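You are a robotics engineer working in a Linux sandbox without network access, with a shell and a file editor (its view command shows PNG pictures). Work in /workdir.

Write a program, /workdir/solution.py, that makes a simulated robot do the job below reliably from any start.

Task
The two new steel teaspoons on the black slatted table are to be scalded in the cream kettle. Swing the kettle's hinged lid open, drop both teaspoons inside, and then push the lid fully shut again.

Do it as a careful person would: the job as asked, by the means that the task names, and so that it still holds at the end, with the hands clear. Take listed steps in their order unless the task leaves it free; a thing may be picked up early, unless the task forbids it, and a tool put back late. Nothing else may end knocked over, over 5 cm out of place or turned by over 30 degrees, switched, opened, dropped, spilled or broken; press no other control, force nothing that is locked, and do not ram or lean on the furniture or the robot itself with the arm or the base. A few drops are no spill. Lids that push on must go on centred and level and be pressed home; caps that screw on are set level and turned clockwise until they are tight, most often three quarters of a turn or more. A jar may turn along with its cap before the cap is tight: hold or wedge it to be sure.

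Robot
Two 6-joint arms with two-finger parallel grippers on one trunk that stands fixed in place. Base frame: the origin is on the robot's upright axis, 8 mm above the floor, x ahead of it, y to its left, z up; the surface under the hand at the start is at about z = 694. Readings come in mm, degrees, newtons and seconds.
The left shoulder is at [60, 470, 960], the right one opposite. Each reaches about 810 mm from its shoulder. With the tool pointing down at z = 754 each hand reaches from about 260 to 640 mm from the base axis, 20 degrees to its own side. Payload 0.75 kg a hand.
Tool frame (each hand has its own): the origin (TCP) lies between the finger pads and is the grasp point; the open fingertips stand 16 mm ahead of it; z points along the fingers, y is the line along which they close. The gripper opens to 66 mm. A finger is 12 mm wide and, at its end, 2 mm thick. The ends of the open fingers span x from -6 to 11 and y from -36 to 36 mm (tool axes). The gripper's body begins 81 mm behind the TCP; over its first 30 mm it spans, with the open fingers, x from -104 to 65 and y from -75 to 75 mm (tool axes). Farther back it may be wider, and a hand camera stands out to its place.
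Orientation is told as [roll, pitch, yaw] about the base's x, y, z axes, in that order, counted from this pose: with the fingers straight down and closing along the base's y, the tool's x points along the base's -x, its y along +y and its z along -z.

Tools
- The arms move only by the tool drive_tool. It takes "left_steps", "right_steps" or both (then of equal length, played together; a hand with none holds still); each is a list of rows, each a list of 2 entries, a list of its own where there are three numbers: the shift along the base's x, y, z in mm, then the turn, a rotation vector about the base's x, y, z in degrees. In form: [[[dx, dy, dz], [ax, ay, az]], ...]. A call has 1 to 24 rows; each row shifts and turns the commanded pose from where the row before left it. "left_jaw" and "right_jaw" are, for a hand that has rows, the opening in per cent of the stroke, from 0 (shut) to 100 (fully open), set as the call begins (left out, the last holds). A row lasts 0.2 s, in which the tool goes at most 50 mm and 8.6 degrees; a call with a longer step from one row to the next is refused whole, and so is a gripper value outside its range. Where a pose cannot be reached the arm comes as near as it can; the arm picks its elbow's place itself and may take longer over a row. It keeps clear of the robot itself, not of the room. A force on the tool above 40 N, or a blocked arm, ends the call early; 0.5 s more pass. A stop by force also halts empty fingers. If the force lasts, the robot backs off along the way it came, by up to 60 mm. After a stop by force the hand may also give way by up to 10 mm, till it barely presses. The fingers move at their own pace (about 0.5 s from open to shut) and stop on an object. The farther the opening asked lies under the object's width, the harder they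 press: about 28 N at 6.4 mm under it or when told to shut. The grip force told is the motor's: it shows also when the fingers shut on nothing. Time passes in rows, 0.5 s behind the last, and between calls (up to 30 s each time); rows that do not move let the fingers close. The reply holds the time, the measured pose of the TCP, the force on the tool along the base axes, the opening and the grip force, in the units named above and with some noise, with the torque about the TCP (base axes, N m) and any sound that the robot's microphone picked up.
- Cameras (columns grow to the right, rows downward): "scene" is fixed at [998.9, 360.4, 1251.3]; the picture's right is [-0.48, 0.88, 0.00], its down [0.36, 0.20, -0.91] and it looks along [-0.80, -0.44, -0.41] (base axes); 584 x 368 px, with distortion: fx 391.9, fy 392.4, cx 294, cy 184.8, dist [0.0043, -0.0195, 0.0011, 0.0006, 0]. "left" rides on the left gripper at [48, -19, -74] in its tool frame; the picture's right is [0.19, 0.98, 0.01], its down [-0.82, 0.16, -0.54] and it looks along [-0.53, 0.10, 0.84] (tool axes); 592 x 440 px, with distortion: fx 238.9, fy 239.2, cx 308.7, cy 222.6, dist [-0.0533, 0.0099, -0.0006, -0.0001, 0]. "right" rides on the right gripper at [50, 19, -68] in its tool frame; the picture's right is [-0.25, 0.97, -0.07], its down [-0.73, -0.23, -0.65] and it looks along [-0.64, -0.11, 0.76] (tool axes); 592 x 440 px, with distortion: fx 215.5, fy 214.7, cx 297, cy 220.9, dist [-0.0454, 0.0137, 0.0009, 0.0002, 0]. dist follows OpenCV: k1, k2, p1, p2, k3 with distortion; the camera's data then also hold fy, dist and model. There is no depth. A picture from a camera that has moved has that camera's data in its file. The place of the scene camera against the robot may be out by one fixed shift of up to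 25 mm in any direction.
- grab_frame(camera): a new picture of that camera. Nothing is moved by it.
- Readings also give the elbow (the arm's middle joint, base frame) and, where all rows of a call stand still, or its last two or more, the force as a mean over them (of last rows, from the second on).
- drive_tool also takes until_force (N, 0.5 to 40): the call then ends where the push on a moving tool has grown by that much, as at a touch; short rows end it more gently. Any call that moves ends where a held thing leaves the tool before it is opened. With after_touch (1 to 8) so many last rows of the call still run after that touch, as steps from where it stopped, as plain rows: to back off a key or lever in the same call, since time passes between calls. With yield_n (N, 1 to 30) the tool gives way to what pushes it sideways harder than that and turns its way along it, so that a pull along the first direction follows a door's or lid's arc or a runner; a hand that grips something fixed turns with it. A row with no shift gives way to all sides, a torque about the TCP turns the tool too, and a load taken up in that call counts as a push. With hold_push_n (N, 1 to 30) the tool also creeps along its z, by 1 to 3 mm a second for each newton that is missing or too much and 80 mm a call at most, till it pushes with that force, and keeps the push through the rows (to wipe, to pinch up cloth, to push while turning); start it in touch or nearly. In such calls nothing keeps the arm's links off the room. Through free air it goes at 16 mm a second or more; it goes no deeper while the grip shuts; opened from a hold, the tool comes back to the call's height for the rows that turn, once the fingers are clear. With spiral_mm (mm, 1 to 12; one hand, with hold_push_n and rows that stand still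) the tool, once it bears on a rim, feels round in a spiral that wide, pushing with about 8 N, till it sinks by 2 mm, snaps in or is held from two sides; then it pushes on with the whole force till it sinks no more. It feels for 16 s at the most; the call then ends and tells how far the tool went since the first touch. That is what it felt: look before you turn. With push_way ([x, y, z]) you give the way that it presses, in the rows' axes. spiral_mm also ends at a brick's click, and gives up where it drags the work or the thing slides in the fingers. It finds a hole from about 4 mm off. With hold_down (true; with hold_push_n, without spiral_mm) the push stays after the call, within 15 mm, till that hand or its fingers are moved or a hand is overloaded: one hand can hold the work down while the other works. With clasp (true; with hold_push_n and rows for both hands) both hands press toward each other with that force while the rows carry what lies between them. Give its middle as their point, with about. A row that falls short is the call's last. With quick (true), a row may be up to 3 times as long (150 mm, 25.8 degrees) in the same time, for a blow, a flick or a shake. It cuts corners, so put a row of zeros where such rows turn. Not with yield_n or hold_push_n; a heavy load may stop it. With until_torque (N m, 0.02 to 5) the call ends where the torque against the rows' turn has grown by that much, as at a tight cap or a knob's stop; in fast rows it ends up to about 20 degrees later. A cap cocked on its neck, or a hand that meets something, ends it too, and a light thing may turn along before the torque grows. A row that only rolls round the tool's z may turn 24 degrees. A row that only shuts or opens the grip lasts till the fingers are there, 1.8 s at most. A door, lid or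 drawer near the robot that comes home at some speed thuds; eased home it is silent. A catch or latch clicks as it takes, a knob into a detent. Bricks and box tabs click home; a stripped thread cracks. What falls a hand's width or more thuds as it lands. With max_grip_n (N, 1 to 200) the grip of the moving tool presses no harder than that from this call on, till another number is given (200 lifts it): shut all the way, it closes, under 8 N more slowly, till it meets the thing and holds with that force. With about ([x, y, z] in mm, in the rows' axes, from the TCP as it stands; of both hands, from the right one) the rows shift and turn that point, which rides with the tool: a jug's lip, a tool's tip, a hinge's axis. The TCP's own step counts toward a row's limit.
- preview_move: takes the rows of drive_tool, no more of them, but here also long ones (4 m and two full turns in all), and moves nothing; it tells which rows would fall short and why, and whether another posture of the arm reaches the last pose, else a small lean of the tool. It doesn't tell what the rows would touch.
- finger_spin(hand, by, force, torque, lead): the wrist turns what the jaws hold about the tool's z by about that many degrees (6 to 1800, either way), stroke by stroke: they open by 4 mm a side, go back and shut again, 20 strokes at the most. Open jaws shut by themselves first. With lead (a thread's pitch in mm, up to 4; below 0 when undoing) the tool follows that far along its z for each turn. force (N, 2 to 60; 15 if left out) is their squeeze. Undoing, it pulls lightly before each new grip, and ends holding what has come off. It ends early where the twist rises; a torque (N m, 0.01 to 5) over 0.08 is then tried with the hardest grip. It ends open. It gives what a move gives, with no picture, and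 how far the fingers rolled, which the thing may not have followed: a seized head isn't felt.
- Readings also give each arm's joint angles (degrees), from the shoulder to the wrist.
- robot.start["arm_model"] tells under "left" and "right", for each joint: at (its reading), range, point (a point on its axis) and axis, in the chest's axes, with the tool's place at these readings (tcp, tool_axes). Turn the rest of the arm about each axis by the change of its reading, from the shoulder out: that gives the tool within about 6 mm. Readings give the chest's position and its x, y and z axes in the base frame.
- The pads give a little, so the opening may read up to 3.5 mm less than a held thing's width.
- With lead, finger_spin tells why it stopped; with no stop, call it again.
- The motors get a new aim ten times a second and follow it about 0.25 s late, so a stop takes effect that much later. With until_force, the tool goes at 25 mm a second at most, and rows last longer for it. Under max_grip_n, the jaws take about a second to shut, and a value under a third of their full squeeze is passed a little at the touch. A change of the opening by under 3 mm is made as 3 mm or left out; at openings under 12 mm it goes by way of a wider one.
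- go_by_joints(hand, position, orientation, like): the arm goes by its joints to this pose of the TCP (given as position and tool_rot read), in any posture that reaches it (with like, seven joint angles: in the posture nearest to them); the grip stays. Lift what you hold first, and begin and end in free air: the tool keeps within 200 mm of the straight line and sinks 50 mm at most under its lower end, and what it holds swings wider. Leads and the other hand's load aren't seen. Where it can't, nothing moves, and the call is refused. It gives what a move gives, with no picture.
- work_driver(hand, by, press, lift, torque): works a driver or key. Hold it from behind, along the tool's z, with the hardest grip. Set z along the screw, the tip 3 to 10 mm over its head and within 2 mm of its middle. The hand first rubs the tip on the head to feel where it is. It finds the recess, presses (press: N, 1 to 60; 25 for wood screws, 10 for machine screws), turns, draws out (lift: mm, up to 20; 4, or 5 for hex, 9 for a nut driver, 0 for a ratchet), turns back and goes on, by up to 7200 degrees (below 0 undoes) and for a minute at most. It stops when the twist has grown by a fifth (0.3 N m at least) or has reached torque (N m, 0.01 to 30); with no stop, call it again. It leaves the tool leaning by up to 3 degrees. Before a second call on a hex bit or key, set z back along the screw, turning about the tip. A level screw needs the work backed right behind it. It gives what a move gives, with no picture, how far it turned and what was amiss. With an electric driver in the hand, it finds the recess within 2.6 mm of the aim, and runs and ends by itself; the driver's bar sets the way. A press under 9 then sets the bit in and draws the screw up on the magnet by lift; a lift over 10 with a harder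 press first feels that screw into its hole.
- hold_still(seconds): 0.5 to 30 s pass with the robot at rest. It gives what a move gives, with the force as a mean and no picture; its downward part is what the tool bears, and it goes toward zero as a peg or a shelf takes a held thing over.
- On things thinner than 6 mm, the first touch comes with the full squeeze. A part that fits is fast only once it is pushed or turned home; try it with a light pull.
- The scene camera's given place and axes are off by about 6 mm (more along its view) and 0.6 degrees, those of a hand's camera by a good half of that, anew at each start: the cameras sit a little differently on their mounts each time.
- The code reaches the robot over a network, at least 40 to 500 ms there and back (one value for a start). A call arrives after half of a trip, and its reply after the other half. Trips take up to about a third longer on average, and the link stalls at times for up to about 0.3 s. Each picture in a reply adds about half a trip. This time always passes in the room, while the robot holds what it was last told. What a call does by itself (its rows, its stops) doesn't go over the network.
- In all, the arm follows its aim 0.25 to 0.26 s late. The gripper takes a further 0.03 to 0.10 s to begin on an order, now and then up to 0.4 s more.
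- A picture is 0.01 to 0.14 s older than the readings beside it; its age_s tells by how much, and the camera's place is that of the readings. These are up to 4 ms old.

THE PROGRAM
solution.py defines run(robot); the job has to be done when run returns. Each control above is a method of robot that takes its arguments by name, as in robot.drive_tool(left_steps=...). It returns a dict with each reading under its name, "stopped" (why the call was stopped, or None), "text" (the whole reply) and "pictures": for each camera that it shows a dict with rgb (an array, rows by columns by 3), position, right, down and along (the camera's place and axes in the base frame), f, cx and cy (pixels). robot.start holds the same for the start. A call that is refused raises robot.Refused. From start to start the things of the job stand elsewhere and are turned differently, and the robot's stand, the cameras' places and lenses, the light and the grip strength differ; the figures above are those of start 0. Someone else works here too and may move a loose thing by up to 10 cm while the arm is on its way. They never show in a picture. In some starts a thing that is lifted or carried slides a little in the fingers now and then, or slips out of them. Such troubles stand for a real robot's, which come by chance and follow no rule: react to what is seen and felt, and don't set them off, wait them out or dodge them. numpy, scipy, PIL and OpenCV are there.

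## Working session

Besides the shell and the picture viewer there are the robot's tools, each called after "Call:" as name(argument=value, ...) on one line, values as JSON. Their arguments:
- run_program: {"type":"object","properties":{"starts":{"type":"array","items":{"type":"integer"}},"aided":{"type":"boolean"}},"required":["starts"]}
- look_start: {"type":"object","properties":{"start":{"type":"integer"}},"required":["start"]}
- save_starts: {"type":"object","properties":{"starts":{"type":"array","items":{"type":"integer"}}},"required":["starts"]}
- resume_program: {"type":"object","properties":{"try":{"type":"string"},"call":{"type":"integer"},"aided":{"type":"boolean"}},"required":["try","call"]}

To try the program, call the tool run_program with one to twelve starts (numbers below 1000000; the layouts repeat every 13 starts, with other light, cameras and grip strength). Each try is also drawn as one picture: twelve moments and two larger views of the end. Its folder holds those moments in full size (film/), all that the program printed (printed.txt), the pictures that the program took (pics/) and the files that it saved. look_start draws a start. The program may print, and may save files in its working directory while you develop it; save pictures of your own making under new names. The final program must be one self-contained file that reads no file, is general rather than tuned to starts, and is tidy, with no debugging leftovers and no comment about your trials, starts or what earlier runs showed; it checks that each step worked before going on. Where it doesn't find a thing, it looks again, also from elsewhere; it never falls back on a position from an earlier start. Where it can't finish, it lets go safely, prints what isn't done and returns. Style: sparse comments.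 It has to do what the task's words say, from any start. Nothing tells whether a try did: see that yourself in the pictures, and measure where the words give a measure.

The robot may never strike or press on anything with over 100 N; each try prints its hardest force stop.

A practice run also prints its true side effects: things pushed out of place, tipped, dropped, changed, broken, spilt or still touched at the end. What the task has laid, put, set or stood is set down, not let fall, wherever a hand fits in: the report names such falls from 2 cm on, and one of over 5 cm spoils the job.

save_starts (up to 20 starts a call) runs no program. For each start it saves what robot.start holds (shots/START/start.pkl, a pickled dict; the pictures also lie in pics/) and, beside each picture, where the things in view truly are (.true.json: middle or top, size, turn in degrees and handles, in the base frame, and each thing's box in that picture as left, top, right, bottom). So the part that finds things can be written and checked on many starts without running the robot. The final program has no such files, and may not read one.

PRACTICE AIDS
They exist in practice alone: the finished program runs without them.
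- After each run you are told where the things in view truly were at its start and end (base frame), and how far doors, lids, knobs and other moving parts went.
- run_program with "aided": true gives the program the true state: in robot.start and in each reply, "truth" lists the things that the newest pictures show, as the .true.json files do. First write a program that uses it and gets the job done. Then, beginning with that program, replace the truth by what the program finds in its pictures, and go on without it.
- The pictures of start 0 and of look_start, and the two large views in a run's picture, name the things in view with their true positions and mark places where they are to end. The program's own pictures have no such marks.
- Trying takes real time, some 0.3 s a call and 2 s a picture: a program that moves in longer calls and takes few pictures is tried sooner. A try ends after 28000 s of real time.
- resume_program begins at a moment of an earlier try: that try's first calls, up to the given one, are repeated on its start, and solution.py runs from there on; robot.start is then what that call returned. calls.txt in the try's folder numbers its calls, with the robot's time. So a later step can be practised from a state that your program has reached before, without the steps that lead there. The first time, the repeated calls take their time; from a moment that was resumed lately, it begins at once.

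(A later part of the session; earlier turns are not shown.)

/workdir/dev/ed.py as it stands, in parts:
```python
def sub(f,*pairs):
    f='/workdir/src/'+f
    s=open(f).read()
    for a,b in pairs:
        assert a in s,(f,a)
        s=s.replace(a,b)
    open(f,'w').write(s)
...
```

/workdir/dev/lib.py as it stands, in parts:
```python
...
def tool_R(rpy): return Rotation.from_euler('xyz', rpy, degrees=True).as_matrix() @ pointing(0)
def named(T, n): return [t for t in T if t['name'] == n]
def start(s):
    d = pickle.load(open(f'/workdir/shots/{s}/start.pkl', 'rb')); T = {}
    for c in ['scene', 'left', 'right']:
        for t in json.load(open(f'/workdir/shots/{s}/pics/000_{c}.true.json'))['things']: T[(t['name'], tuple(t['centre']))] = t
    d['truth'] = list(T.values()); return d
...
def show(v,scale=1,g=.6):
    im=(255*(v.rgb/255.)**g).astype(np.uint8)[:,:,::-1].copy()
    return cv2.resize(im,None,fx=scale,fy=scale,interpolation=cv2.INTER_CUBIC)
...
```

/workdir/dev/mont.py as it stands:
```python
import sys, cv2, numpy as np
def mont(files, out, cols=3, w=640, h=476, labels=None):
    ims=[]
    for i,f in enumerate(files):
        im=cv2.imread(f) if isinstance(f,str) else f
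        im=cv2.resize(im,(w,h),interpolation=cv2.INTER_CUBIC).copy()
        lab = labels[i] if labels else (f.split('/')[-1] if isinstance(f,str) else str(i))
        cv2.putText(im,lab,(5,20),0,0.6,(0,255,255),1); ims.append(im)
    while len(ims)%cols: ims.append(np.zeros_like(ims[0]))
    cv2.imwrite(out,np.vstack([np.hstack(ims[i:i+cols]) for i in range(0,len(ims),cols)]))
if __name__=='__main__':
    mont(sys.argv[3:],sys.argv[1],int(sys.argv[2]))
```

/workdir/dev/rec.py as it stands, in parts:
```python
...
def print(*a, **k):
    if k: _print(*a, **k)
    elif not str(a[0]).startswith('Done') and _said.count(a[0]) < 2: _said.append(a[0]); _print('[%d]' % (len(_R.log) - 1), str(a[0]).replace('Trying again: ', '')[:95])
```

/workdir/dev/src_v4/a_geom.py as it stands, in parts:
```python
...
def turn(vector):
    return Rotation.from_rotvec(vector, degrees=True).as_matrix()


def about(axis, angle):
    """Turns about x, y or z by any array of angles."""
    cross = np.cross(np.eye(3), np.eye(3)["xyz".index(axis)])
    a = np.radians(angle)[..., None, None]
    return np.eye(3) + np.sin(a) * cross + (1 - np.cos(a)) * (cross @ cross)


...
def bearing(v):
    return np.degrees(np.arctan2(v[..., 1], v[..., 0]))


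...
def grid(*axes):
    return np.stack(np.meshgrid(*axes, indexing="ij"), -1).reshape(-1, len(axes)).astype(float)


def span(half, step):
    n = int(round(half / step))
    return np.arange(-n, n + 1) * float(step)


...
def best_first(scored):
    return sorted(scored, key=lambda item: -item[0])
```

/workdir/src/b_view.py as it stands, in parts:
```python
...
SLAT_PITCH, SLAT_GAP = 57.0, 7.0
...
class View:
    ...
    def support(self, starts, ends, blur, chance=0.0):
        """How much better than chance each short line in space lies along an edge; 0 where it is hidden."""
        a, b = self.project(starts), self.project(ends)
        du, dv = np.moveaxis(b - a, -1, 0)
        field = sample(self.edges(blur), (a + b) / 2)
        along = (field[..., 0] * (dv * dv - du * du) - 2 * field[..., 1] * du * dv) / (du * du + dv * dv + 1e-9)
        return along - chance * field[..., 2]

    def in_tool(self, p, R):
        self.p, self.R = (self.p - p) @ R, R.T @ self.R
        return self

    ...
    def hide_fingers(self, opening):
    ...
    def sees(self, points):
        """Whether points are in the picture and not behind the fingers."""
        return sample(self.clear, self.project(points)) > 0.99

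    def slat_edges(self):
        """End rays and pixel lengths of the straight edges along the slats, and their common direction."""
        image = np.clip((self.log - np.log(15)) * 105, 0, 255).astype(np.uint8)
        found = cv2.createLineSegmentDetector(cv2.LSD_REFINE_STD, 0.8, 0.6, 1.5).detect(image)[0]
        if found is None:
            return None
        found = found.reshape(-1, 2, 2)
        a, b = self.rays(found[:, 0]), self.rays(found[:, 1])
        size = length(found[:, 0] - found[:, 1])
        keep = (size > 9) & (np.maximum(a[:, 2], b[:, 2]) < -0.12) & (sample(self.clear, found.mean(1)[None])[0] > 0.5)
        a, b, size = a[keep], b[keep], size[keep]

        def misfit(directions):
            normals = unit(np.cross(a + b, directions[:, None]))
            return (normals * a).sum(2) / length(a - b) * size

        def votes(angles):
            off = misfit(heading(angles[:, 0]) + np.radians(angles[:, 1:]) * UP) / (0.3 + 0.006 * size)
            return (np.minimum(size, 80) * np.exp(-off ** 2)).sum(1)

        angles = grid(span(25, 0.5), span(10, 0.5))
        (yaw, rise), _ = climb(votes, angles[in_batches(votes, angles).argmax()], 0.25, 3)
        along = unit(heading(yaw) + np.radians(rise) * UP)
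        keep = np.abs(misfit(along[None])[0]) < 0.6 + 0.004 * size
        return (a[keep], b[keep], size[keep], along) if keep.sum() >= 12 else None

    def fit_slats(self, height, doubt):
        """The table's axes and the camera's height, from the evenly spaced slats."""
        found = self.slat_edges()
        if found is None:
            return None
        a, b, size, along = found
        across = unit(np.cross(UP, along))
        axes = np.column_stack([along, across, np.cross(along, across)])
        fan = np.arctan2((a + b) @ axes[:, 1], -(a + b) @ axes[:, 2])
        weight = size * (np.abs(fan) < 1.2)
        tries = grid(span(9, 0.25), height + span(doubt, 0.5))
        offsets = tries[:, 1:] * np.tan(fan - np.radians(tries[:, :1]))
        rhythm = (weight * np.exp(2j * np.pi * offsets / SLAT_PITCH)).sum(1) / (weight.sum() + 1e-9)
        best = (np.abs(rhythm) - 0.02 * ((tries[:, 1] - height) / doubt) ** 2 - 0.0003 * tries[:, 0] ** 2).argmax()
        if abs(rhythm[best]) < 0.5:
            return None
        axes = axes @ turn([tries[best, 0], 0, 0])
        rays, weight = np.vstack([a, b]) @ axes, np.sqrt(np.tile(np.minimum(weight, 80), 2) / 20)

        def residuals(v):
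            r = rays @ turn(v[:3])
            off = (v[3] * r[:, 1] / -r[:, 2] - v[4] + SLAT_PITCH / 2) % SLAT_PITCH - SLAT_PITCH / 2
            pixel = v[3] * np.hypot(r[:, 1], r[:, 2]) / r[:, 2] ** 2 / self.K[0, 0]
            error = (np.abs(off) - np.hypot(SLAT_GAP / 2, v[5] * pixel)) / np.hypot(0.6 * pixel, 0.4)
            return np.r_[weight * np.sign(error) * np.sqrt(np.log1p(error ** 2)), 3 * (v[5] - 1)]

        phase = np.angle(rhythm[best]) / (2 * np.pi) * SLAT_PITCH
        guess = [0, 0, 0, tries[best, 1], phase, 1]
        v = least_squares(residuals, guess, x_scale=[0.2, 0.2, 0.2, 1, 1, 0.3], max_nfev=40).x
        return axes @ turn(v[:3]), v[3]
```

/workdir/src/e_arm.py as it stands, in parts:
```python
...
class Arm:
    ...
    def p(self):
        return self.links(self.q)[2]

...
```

View /workdir/dev/m1.png

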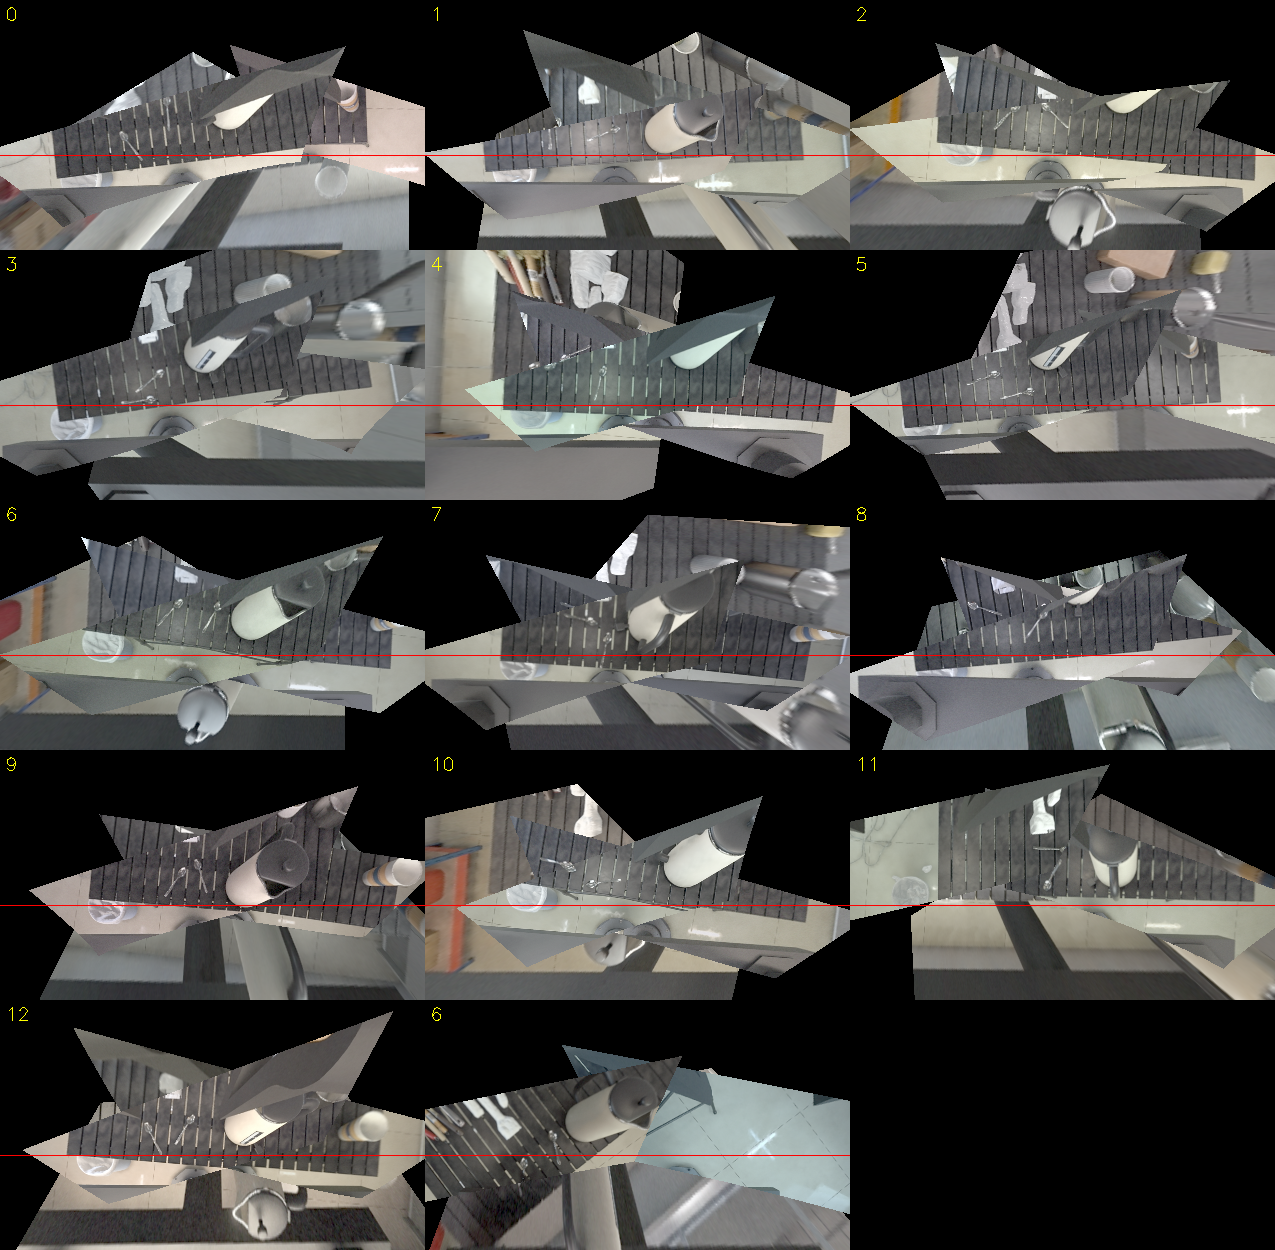

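```bash
cd /workdir/dev; cp -r ../src src_v5; python - <<'E'
from ed import *
sub('b_view.py',("def slat_edges(self):","def slat_edges(self, about_yaw):"),
("angles = grid(span(25, 0.5), span(10, 0.5))","angles = grid(about_yaw + span(25, 0.5), span(10, 0.5))"),
("def fit_slats(self, height, doubt):","def fit_slats(self, yaw, height, doubt):"),
("found = self.slat_edges()","found = self.slat_edges(yaw)"),
("        return axes @ turn(v[:3]), v[3]\n","        return axes @ turn(v[:3]), v[3], abs(rhythm[best]) * weight.sum()\n"))
E
cat > t66.py <<'E'
from lib import *
from multiprocessing import Pool
S=sorted(int(os.path.basename(d)) for d in glob.glob('/workdir/shots/*'))
def f(s):
    d=start(s); z=named(d['truth'],'kettle')[0]['foot_top_z'][0]; v=View(d['pictures']['scene']); out=[]
    for yaw in (0,45,-45):
        r=v.fit_slats(yaw,v.p[2]-715,50)
        out.append((r[2],bearing(r[0][:,0]),v.p[2]-r[1]-z,np.degrees(np.arccos(r[0][2,2]))) if r else (0,0,0,0))
    return s,np.array(out)
with Pool(2) as P: R=P.map(f,S)
for s,o in R:
    if o[1:,0].max()>0 or o[0,0]<500: print(s,o.ravel())
A=np.array([o[0] for s,o in R if s!=84]); print(np.percentile(A,[0,5,50,95,100],axis=0))
E
python t66.py
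cat > t67.py <<'E'
from lib import *
for run,yaw in (('026_start84',37),('026_start83',3),('026_start80',-5)):
    log=pickle.load(open(f'/workdir/runs/{run}/log.pkl','rb'))
    for i,(n,kw,o) in enumerate(log[:25]):
        if 'left_position' in o: last=o
        if n=='grab_frame' and kw['camera']!='scene':
            h=kw['camera']; v=View(o['pictures'][h]); p,R=v.p,v.R
            v.in_tool(np.array(last[h+'_position']),tool_R(last[h+'_tool_rot'])); v.hide_fingers(66); v.p,v.R=p,R
            r=v.fit_slats(yaw,p[2]-700,40)
            print(run,i,h,p,r and np.array([r[2],bearing(r[0][:,0]),v.p[2]-r[1],np.degrees(np.arccos(r[0][2,2]))]))
E
python t67.py
```

```text
0 [256.71   5.17  21.19   0.37  20.    81.77 -33.67   7.93   0.     0.     0.     0.  ]
1 [187.55   4.88  21.33   0.48  23.3   78.45  96.59  10.71   0.     0.     0.     0.  ]
2 [204.98  -5.71  25.83   0.19   0.     0.     0.     0.     0.     0.     0.     0.  ]
3 [134.24   6.8   14.52   0.58   0.     0.     0.     0.     0.     0.     0.     0.  ]
4 [182.78  -2.83  19.83   0.34   0.     0.     0.     0.     0.     0.     0.     0.  ]
5 [243.01   4.08  13.62   0.36 107.11  15.49 -80.39  11.08  28.33 -80.41  35.61   7.59]
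6 [197.1   -3.96  18.85   0.34  25.56  80.18  -3.09   2.74  20.28 -81.12  40.43   6.73]
7 [170.64  -1.76  17.75   0.57  50.97  84.15  39.29   6.19   0.     0.     0.     0.  ]
8 [299.18   6.43  10.29   0.15 248.09   6.51   9.26   0.2    0.     0.     0.     0.  ]
9 [ 169.29   -5.39   10.08    0.2    39.7    80.87 -200.     16.21  135.25   -8.13    0.67    1.89]
10 [203.49  -4.41  25.16   0.88   0.     0.     0.     0.     0.     0.     0.     0.  ]
11 [140.88  -0.18  13.     0.58 112.15   0.19  13.94   0.65 105.69   0.36  21.39   0.88]
12 [170.74  -3.76  17.38   0.63   0.     0.     0.     0.     0.     0.     0.     0.  ]
13 [234.03   5.65  27.54   0.25  28.64  84.17 -29.28   1.33   0.     0.     0.     0.  ]
14 [266.26   4.54  16.3    0.23  16.08  69.66 -23.97   6.41   0.     0.     0.     0.  ]
15 [184.39  -5.63  10.41   0.36  51.46  77.29  80.23   3.66 153.77  -5.93   8.17   0.39]
16 [  12.21  -41.63   27.22    5.29   10.72   72.34  233.56   13.85   54.83  -82.35 -198.1     4.9 ]
17 [277.53  -3.07  11.94   0.17   0.     0.     0.     0.   185.35  -3.31  11.12   0.1 ]
18 [179.58   4.48  25.92   1.21 162.82   4.36  27.84   1.19   0.     0.     0.     0.  ]
19 [188.48  -4.43  19.77   0.58   0.     0.     0.     0.     0.     0.     0.     0.  ]
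20 [278.9   -2.51  14.     0.28 118.97  15.02 -65.18  14.34 196.96  -2.86  14.75   0.54]
21 [211.96   6.89  12.38   0.31 116.39  19.25  -2.34   7.57   0.     0.     0.     0.  ]
22 [200.88  -4.93  30.06   0.01   0.     0.     0.     0.     0.     0.     0.     0.  ]
23 [160.66  -4.2   17.21   0.11  49.81  72.62 123.84   5.43   0.     0.     0.     0.  ]
24 [199.98  -0.4   18.86   0.09  49.47  -1.6  -34.37   2.01 124.85  -0.89  18.63   0.31]
25 [199.39  -4.65  11.87   0.07   0.     0.     0.     0.     0.     0.     0.     0.  ]
26 [206.02   4.96  21.44   0.43  19.42  80.97  21.89   4.74   0.     0.     0.     0.  ]
27 [263.51   4.87  18.03   0.28  19.71  73.3   22.74   5.6    0.     0.     0.     0.  ]
28 [227.96  -5.62  16.82   0.68 108.01  15.59  31.37  12.22 208.57  -5.62  16.93   0.68]
29 [ 99.95   5.92  22.82   0.39  13.19  85.19  48.67  10.38  53.83 -78.99  54.41   3.62]
30 [196.53  -2.87  25.69   0.6    0.     0.     0.     0.     0.     0.     0.     0.  ]
31 [180.26   3.72  13.42   0.21  98.11  19.06  35.17   8.67 111.7    3.79  15.56   0.17]
32 [112.68  -3.9   21.61   0.26   0.     0.     0.     0.     0.     0.     0.     0.  ]
33 [193.93  -2.71  19.44   0.58  39.95  79.72  25.45   9.29   0.     0.     0.     0.  ]
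34 [ 151.59    6.57   26.17    0.76    0.      0.      0.      0.     65.19  -73.44 -137.56    3.48]
35 [ 152.24   -5.42   23.31    0.59   30.53   80.06 -355.     28.36   21.55  -80.67   89.69    4.59]
36 [229.36  -4.37  18.64   0.63  14.21  73.74 -27.11   7.64 187.05  -4.59  17.93   0.66]
37 [168.48  -0.93  23.42   0.11 116.73  -0.06  31.03   0.42 133.29  -0.53  27.3    0.16]
38 [151.86  -4.13  20.39   0.54  43.41  79.91 135.02   4.41  19.31 -86.21  36.63   2.73]
39 [216.98   5.44  18.4    0.48  34.07  79.02  40.95   3.8    0.     0.     0.     0.  ]
84 [  37.07   39.51 -220.02   10.62  101.04   40.42    6.56    0.68    0.      0.      0.      0.  ]
1000 [194.39  -3.77  14.14   0.76   0.     0.     0.     0.   147.43  -3.76  14.63   0.78]
1001 [117.29   6.19  18.85   0.53  17.44  76.68 -73.49  16.33  40.24 -79.75  47.09   5.8 ]
1002 [240.73   4.87  18.07   0.23  75.52  11.11 -58.6    6.17  59.22 -83.44  68.93   8.7 ]
1003 [160.6   -6.7   21.84   0.73  63.54  82.26 -25.99   6.91   0.     0.     0.     0.  ]
1004 [153.02   5.92  15.23   1.06 127.69   6.71  23.44   1.44 101.49   2.14 -68.45   3.29]
1005 [228.48  -3.25  26.41   0.54   0.     0.     0.     0.   154.77  -3.57  15.79   0.86]
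1006 [212.09   3.94  14.1    0.72 165.74   4.33  15.7    0.84 123.27   4.36  18.64   0.96]
1007 [149.01  -4.08  21.17   0.97   0.     0.     0.     0.    14.08 -80.96  -8.76   9.09]
1008 [187.84  -2.22  17.89   0.23  88.09  11.87 -87.23   8.83 136.89  -2.08  13.41   0.32]
1009 [172.29   6.87  24.73   0.35   0.     0.     0.     0.    42.39 -73.69 113.31   6.51]
1010 [180.18  -5.03  13.3    0.57  43.45  82.28 -46.77   0.66   0.     0.     0.     0.  ]
1011 [150.72  -4.17  16.52   0.3   29.34  80.58 -33.85   1.94  95.36  -6.13 -16.11   1.52]
1012 [147.57  -0.28  17.06   0.75  10.02  69.94  -5.46   7.73  18.68 -82.54  69.17   6.8 ]
1013 [175.32  -3.6    9.21   0.37   0.     0.     0.     0.     0.     0.     0.     0.  ]
1014 [199.01   5.54  25.49   0.18   0.     0.     0.     0.    57.29 -78.25 -23.73   7.11]
1015 [ 181.58    5.06   12.23    0.47    0.      0.      0.      0.     50.61  -80.23 -115.59    3.31]
1016 [237.19  -6.84   6.02   0.85   0.     0.     0.     0.    16.69 -68.9   11.95  11.32]
1017 [196.01   6.74  24.55   0.43   0.     0.     0.     0.    61.13 -80.38   7.31   5.21]
1018 [252.83  -2.94   6.96   0.39   0.     0.     0.     0.   185.97  -3.21   5.91   0.53]
1019 [211.33   3.69  23.9    0.12   0.     0.     0.     0.     0.     0.     0.     0.  ]
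1020 [191.04  -3.27  14.31   0.4    0.     0.     0.     0.   124.19  -3.04  14.01   0.5 ]
1021 [237.98  -3.    21.58   0.6   18.99  64.16  20.17   3.98   0.     0.     0.     0.  ]
1022 [249.78   6.39  13.45   0.23 192.23   6.61  16.6    0.33  21.48 -85.8  177.26   2.2 ]
1023 [187.68  -5.15  16.82   0.42  49.45  81.05 -73.6    9.81   0.     0.     0.     0.  ]
1024 [277.16  -3.8   19.46   0.71  12.93  71.07  11.45   3.52 200.04  -6.86  56.41   3.26]
1025 [154.78  -0.34  12.82   0.28   0.     0.     0.     0.     0.     0.     0.     0.  ]
1026 [228.01  -3.84  14.98   0.54   5.92  69.83  91.84   4.11   0.     0.     0.     0.  ]
1027 [174.2    5.6   19.88   0.57   0.     0.     0.     0.    78.26 -80.33 -12.94   7.52]
1028 [226.85   3.51  31.42   1.44 191.98   4.6   11.21   0.61  13.37 -66.51  67.6    6.77]
1029 [158.3   -5.61  24.02   0.27  45.16  77.97 -28.4    3.89   0.     0.     0.     0.  ]
1030 [74.91  7.51 35.59  0.61 73.87  7.63 37.47  0.7   0.    0.    0.    0.  ]
1031 [211.02  -3.73  22.03   0.49  80.36  20.43 129.84  11.75   0.     0.     0.     0.  ]
1032 [228.04   3.98  20.34   0.73   0.     0.     0.     0.     0.     0.     0.     0.  ]
1033 [185.72  -4.98  14.34   0.25  82.24  -5.54  -1.37   0.79 174.6   -5.01  14.38   0.28]
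1034 [ 216.57   -2.91   14.72    0.5    79.67   -4.09 -138.75    5.82  148.03   -2.51   27.88    0.03]
1035 [248.7    6.64  15.82   0.32 222.5    6.67  17.04   0.34   0.     0.     0.     0.  ]
1036 [181.7   -5.38  23.76   0.5    0.     0.     0.     0.   137.99  -5.2   30.57   0.65]
1037 [214.93  -3.7   21.15   0.62   0.     0.     0.     0.     0.     0.     0.     0.  ]
1038 [116.79  -1.11   9.86   0.78  87.41  -1.36  -5.94   0.96  91.24  -1.24  10.05   0.83]
1039 [170.25  -4.28  15.92   0.44  57.    78.01  47.45   8.16  31.14 -79.83  40.18   4.27]
1040 [170.37   5.99  22.81   0.54  48.53  22.24  21.49   9.63  60.33 -80.71 -23.35   8.73]
1041 [201.94   3.97  13.94   0.93 155.01   4.4   16.88   0.71   0.     0.     0.     0.  ]
1042 [ 183.9    -6.56   12.13    0.41   73.57   10.24 -105.76    9.45  182.37   -6.69    9.78    0.5 ]
1043 [141.2    6.3   17.73   0.85  14.54  73.06 -63.52   4.22  59.13 -80.61  47.22   8.27]
1044 [ 212.54   -3.31   19.26    0.6    90.74    0.13 -366.15   13.29  146.99   -3.51   17.01    0.69]
1045 [181.21   3.36  25.36   1.02   0.     0.     0.     0.    25.25 -69.9   53.96   6.72]
1046 [217.9   -4.12  19.8    0.15   0.     0.     0.     0.    19.79 -80.99 -35.81   9.1 ]
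1047 [198.61  -2.39  12.62   0.73   0.     0.     0.     0.     0.     0.     0.     0.  ]
1048 [265.57   6.65  11.28   0.25 246.01   6.66  12.05   0.23   0.     0.     0.     0.  ]
1049 [261.93  -5.44  11.85   0.37  25.54  41.88  -4.99   8.75 244.57  -5.41  10.84   0.39]
1050 [219.69  -4.1   20.97   0.39   0.     0.     0.     0.     0.     0.     0.     0.  ]
1051 [201.52  -0.37   9.44   0.51   0.     0.     0.     0.     0.     0.     0.     0.  ]
1052 [154.98  -3.95  12.6    0.94  39.6   80.21  16.31   3.82  93.88  -5.12  18.05   0.4 ]
1053 [219.04   5.52  20.68   0.16  43.18  80.82  35.78   6.05   0.     0.     0.     0.  ]
1054 [195.12   4.81   3.76   0.81 141.89   4.94   3.34   0.86  11.85 -67.1   39.76   9.64]
1055 [ 201.26   -5.9    18.5     0.7    45.02   76.61 -354.22   24.09  176.01   -5.94   18.3     0.72]
1056 [ 99.79   6.67   8.5    0.91   0.     0.     0.     0.    51.69 -75.29 -95.87  18.27]
1057 [203.7   -3.49  23.86   0.07   0.     0.     0.     0.   171.9   -3.47  32.1    0.26]
1058 [183.7    2.97  13.65   0.4  114.77   3.1   11.58   0.35   0.     0.     0.     0.  ]
1059 [245.    -3.95  13.17   0.17   0.     0.     0.     0.   214.58  -3.77  12.66   0.25]
1060 [208.81  -2.73  19.34   0.52  16.42  69.57  41.2    5.07   0.     0.     0.     0.  ]
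1061 [229.87   6.62  10.65   0.28   0.     0.     0.     0.     0.     0.     0.     0.  ]
1062 [0 0 0 0 0 0 0 0 0 0 0 0]
1063 [246.57  -4.69  19.29   0.75  14.14  68.45  38.27   9.31   0.     0.     0.     0.  ]
1064 [219.18   0.18  19.68   0.14  19.53  72.38  -2.38   4.01   0.     0.     0.     0.  ]
1065 [184.07  -3.47  21.7    0.4    0.     0.     0.     0.     0.     0.     0.     0.  ]
1066 [247.6    5.36  17.57   0.07  32.78  77.97  81.44  10.01   0.     0.     0.     0.  ]
1067 [287.01   4.88  21.68   0.24  16.19  70.56  21.1    6.47   0.     0.     0.     0.  ]
1068 [128.53  -6.13   9.43   0.47  50.36  82.63  65.33   1.56   0.     0.     0.     0.  ]
1069 [159.02   6.85  18.71   0.38   0.     0.     0.     0.    54.58 -78.24  58.45   6.83]
1070 [199.57  -2.87  24.73   0.37  74.79  18.74 129.45  10.5  146.84  -3.04  24.52   0.32]
1071 [166.37   4.01   9.61   0.78 133.02   3.88   6.9    0.9   82.56  -3.03 -86.     5.06]
1072 [159.59  -3.52  22.73   0.5   59.97  79.77 253.34   3.76   0.     0.     0.     0.  ]
1073 [191.09  -2.01  20.32   0.54   0.     0.     0.     0.     0.     0.     0.     0.  ]
1074 [ 204.81    6.53   24.74    0.61   53.21   11.22 -204.45   10.98    0.      0.      0.      0.  ]
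1075 [171.5   -5.07  24.6    0.79   0.     0.     0.     0.     0.     0.     0.     0.  ]
1076 [160.61  -3.62  25.99   0.33   0.     0.     0.     0.    15.35 -80.24  49.57   8.26]
1077 [219.54  -0.27  19.85   0.9   12.46  74.28  57.53   8.1    0.     0.     0.     0.  ]
1078 [213.35  -4.68  21.04   0.7   14.36  65.55 -46.36   6.   182.12  -4.72  21.14   0.68]
1306 [134.69  -4.22  22.51   0.43  55.59  75.03 116.12   7.88   0.     0.     0.     0.  ]
1319 [242.15  -3.47  21.09   0.65   0.     0.     0.     0.    15.33 -80.25  12.69   5.14]
1332 [ 181.34   -3.94   15.18    0.12   47.21   79.77 -131.39   12.06    0.      0.      0.      0.  ]
1345 [155.83  -3.69  10.6    0.71  62.07  82.34 -72.59   3.19   0.     0.     0.     0.  ]
1358 [148.42  -3.78   8.08   0.19  66.66  72.67  98.11  10.04   0.     0.     0.     0.  ]
1371 [215.15  -3.21  10.92   0.87  49.33  79.75  30.59   8.38 119.06  -3.28  10.88   0.91]
1384 [169.25  -3.79  15.7    0.28   0.     0.     0.     0.    17.11 -70.8    1.78   6.09]
1397 [194.6   -3.79  21.14   0.1    0.     0.     0.     0.   135.4   -3.61  23.37   0.06]
1410 [214.31  -4.78   9.4    0.75   0.     0.     0.     0.   193.51  -4.96   7.87   0.83]
1423 [143.82  -4.82  32.42   0.89  63.94  90.21 312.71   4.56   0.     0.     0.     0.  ]
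1436 [233.38  -3.99  18.96   0.19   0.     0.     0.     0.   176.02  -3.9   20.48   0.13]
1449 [ 165.52   -3.79   18.43    0.35   68.41   88.63 -246.85   21.41    0.      0.      0.      0.  ]
1462 [150.22  -4.48  14.4    0.04  65.13  81.84  46.47   8.59   0.     0.     0.     0.  ]
1475 [256.86  -4.04  17.33   0.58  18.68  77.02  56.66   4.76 158.45  -4.02  16.69   0.55]
1488 [171.9   -4.25  15.96   0.85  54.12  79.56 -13.78  12.25   0.     0.     0.     0.  ]
1501 [161.67  -3.57  14.32   0.65  64.27  75.75  39.46  13.11   0.     0.     0.     0.  ]
1514 [171.37  -4.35  22.31   0.13  65.03  82.28  -3.21   7.25   0.     0.     0.     0.  ]
1527 [258.31  -4.33  20.28   0.29   0.     0.     0.     0.     0.     0.     0.     0.  ]
1540 [201.8   -3.39  21.03   0.75   0.     0.     0.     0.     0.     0.     0.     0.  ]
1553 [164.29  -3.86  23.84   0.36   0.     0.     0.     0.     0.     0.     0.     0.  ]
[[  0.   -41.63   0.     0.  ]
 [117.24  -5.64   9.38   0.1 ]
 [194.39  -3.21  18.64   0.47]
 [263.72   6.65  26.2    0.93]
 [299.18   7.51  35.59   5.29]]
026_start84 5 left [ 317.4  463.9 1169. ] [176.89  38.01 706.13   2.6 ]
026_start84 7 left [ 507.9  351.9 1173.9] [299.49  36.85 703.53   1.44]
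026_start84 9 left [ 267.   247.4 1201.1] [233.47  37.12 703.18   1.81]
026_start84 11 left [ 284.2  159.  1181.4] [262.46  39.28 714.27   3.59]
026_start84 14 right [ 321.9 -470.1 1166.3] [ 55.43  38.62 736.1    3.41]
026_start84 16 right [ 317.  -458.1 1143.2] [ 53.85  37.86 712.7    3.1 ]
026_start84 18 right [ 512.4 -352.1 1173.5] [208.1   40.05 720.07   3.84]
026_start84 20 right [ 272.9 -241.9 1198.8] [134.79  38.95 711.26   3.53]
026_start84 22 right [ 279.9 -155.8 1178.9] [202.95  38.34 707.11   3.36]
026_start83 4 left [ 324.   456.8 1174.1] [ 80.77   5.66 709.55   5.61]
026_start83 6 left [ 512.5  350.6 1182.3] [374.91   4.29 706.51   3.12]
026_start83 8 left [ 260.   245.8 1204. ] [276.96   5.67 708.73   2.03]
026_start83 10 left [ 270.2  167.6 1182.7] [346.17   5.63 713.5    1.76]
026_start83 13 right [ 321.8 -463.5 1176.6] [ 95.86   4.27 709.26   2.94]
026_start83 15 right [ 512.4 -349.6 1181.3] [347.17   2.97 714.45   2.66]
026_start83 17 right [ 264.5 -239.8 1204.8] [362.15   3.67 708.09   2.52]
026_start83 19 right [ 277.7 -163.1 1182.4] [341.62   4.48 705.33   2.36]
026_start83 24 right [ 430.3 -154.  1112.6] [252.95   3.04 706.98   2.71]
026_start80 4 left [ 319.7  469.6 1170.8] [ 24.74  -6.9  776.1    2.39]
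026_start80 6 left [ 508.7  354.9 1172.9] [293.89  -6.36 689.52   3.47]
026_start80 8 left [ 277.6  247.2 1198.8] [202.57  -5.42 695.27   2.52]
026_start80 10 left [ 274.3  151.7 1186.5] [297.9   -6.09 705.6    2.98]
026_start80 13 right [ 323.7 -461.1 1173.2] [166.04  -4.88 670.85   3.11]
026_start80 15 right [ 512.8 -347.1 1182.4] [391.13  -4.2  703.79   3.14]
026_start80 17 right [ 256.5 -239.8 1202.5] [302.68  -4.26 699.26   2.64]
026_start80 19 right [ 275.  -165.6 1176.1] [330.36  -6.58 697.03   3.93]
026_start80 24 right [ 450.2 -461.1 1108.6] [369.51  -5.21 705.46   3.53]
```

```bash
cd /workdir/dev; python - <<'E'
from ed import *
sub('b_view.py',("def slat_edges(self, about_yaw):","def slat_edges(self, yaws, tilt):"),
("angles = grid(about_yaw + span(25, 0.5), span(10, 0.5))","angles = grid(yaws, span(tilt, 0.5))"),
("""    def fit_slats(self, yaw, height, doubt):
        \"\"\"The table's axes and the camera's height, from the evenly spaced slats.\"\"\"
""","""    def fit_slats(self, yaws, tilt, height, doubt):
        \"\"\"How many pixels of edge keep the slats' even spacing, the table's axes and the camera's height.\"\"\"
"""),
("""found = self.slat_edges(yaw)
        if found is None:
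            return None
""","""found = self.slat_edges(yaws, tilt)
        if found is None:
            return 0, None, None
"""),
("""        if abs(rhythm[best]) < 0.5:
            return None
""","""        if abs(rhythm[best]) < 0.5:
            return 0, None, None
"""),
("tries = grid(span(9, 0.25), height","tries = grid(span(tilt, 0.25), height"),
("        return axes @ turn(v[:3]), v[3], abs(rhythm[best]) * weight.sum()\n","        return abs(rhythm[best]) * size.sum(), axes @ turn(v[:3]), v[3]\n"))
E
cat > t66.py <<'E'
from lib import *
from multiprocessing import Pool
S=sorted(int(os.path.basename(d)) for d in glob.glob('/workdir/shots/*'))
def f(s):
    d=start(s); z=named(d['truth'],'kettle')[0]['foot_top_z'][0]; out=[]
    V=[View(d['pictures'][c]) for c in('scene','left','right')]
    F=[v.fit_slats(span(70,.5),9,v.p[2]-700,50) for v in V]
    m,ax,h=best_first(F)[0]; yaw=bearing(ax[:,0]); v=V[0]
    wrong=max([f[0] for f in F if f[0] and abs(bearing(f[1][:,0])-yaw)>10],default=0)
    r=v.fit_slats(yaw+span(8,.5),2.5,v.p[2]-700,50)
    return s,m,wrong,yaw,*((r[0],bearing(r[1][:,0]),v.p[2]-r[2]-z,np.degrees(np.arccos(r[1][2,2]))) if r[0] else (0,0,0,0))
with Pool(2) as P: A=np.array(P.map(f,S))
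for L in range(13):
    i=(A[:,0]%13==L)&(A[:,0]!=84); m=np.median(A[i,5]); A[i,5]-=m; A[i,3]-=m
print(np.percentile(A[A[:,0]!=84,1:],[0,5,50,95,100],axis=0)); print(A[np.argsort(A[:,4])[:8]]); print(A[np.argsort(-A[:,7])[:3]])
E
time python t66.py
```

```text
[[3083.51    0.     -4.93    0.     -1.59    0.      0.  ]
 [3476.01    0.     -4.28 1901.55   -0.81    9.15    0.1 ]
 [4376.33    0.     -1.04 3057.78    0.     18.45    0.45]
 [5510.91    0.      1.63 4340.      0.56   25.95    0.93]
 [6460.99 3421.39    1.97 5321.18    5.15   35.59    1.6 ]]
[[1062.   5402.87    0.     -3.33    0.      5.15    0.      0.  ]
 [  16.   4271.09 3421.39    1.41 1089.78   -0.1    12.44    0.17]
 [  29.   3911.44 2698.91    1.95 1296.5    -0.75   22.82    0.39]
 [1056.   3561.65 2019.45    1.43 1392.75    0.      8.5     0.91]
 [  84.   4304.66    0.     37.19 1447.37   40.42    6.56    0.68]
 [1068.   4116.6  1919.95    1.31 1725.92   -0.2     9.02    0.45]
 [1030.   3083.51    0.      1.43 1777.84    0.84   35.59    0.61]
 [  32.   5025.97    0.     -2.07 1876.3     0.04   21.61    0.26]]
[[1028.   4294.84    0.     -2.9  3429.93   -1.59   34.58    1.6 ]
 [  10.   4589.23    0.     -4.27 2720.12   -0.47   20.35    1.28]
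 [  18.   4921.02    0.      1.49 3631.07    0.54   25.92    1.21]]
real	1m26.402s
user	2m33.947s
sys	0m11.154s
```

```bash
cd /workdir/dev; cat > t68.py <<'E'
from lib import *
from multiprocessing import Pool
D=np.arange(100,500,4.)
def f(run):
    log=pickle.load(open(f'{run}/log.pkl','rb')); yaw=40 if 'start84' in run else 0; tot=0; seen=0; each=[]
    for i,(n,kw,o) in enumerate(log[:23]):
        if 'left_position' in o: last=o
        if n=='grab_frame' and kw['camera']!='scene':
            h=kw['camera']; v=View(o['pictures'][h]); p,R=v.p,v.R
            if abs(p[1])>420: continue
            v.in_tool(np.array(last[h+'_position']),tool_R(last[h+'_tool_rot'])); v.hide_fingers(60); v.p,v.R=p,R
            m,ax,hh=v.fit_slats(yaw+span(14,.5),9,p[2]-700,40)
            if not m: continue
            sl=about('z',bearing(ax[:,0])); v.R=sl@ax.T@v.R; v.p[2]=hh
            across=span(700,2)
            P=grid(D,across,[0]).reshape(len(D),-1,3)@sl.T
            r=np.abs(v.support(P,P+sl[:,0],1.0)@np.exp(2j*np.pi*across/SLAT_PITCH))
            tot=tot+r; seen=seen+v.sees(P).sum(1)
            each.append(D[np.argmax(r>.5*r.max())])
    r=tot/(seen+100)
    return os.path.basename(run),D[np.argmax(r>.5*r.max())],D[np.argmax(tot>.5*tot.max())],np.array(each),(10*r/r.max())[::4].astype(int)
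with Pool(2) as P:
    R=P.map(f,sorted(glob.glob('/workdir/runs/02[56]_*')))
for r in sorted(R,key=lambda r:int(r[0][9:])%13): print(int(r[0][9:])%13,*r[1:4],''.join('%x'%k for k in r[4]))
E
python t68.py; python - <<'E'
from lib import *
cv2.imwrite('m1.png',np.hstack([show(View(start(s)['pictures']['scene']),1,.5)[:350] for s in (1062,16)]))
E
```

```text
0 276.0 280.0 [264. 272. 280. 280. 288. 284.] 000000001115a478884574433
0 276.0 276.0 [268. 276. 280. 280. 276. 272.] 0000000100079468773453432
1 256.0 260.0 [236. 260. 256. 252. 268. 272.] 0001011211685686745745449
1 256.0 256.0 [240. 248. 252. 256. 264. 264.] 0000001112783666533545446
2 268.0 272.0 [268. 280. 280. 256. 268. 284.] 0011111101277488884776544
2 272.0 272.0 [268. 280. 284. 264. 268. 284.] 0000101101268398884785544
3 300.0 300.0 [304. 308. 324. 288. 296. 308.] 0001000121112785877746755
3 292.0 296.0 [300. 312. 324. 288. 292. 300.] 0001011110005877998668644
4 240.0 240.0 [240. 236. 252. 240. 252. 244.] 0000011117947887578554465
4 244.0 248.0 [240. 248. 296. 244. 256. 248.] 0001011105947968578555365
5 236.0 236.0 [236. 248. 260. 236. 236. 240.] 0010001117949777578453444
5 236.0 240.0 [236. 248. 252. 240. 236. 236.] 0000000117948886478453344
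6 308.0 308.0 [284. 304. 316. 328. 324. 336.] 0101111101113579789665774
6 324.0 324.0 [328. 336. 336. 332. 324. 328.] 0000110000001156477983584
7 220.0 220.0 [224. 220. 224. 240. 236. 228.] 0000111198568764644333455
7 220.0 224.0 [224. 220. 224. 240. 236. 228.] 0000111088468753644323455
8 252.0 252.0 [240. 252. 252. 260. 256. 248.] 11000001049679a9569656455
9 276.0 276.0 [276. 280. 280. 296. 276. 272.] 0101111111178457774696655
10 324.0 324.0 [280. 356. 364. 328. 324. 332.] 0001111111113368688886786
10 324.0 328.0 [284. 300. 324. 328. 332. 336.] 0000111111112358758775686
11 308.0 308.0 [300. 304. 312. 320. 312. 308.] 0000111111111794577846976
11 308.0 308.0 [300. 316. 316. 308. 308. 312.] 0000111111111594586744967
12 252.0 252.0 [244. 252. 260. 252. 248. 252.] 0000011013984977536454355
12 252.0 252.0 [240. 256. 260. 256. 252. 256.] 0001011112a83987545553246
```

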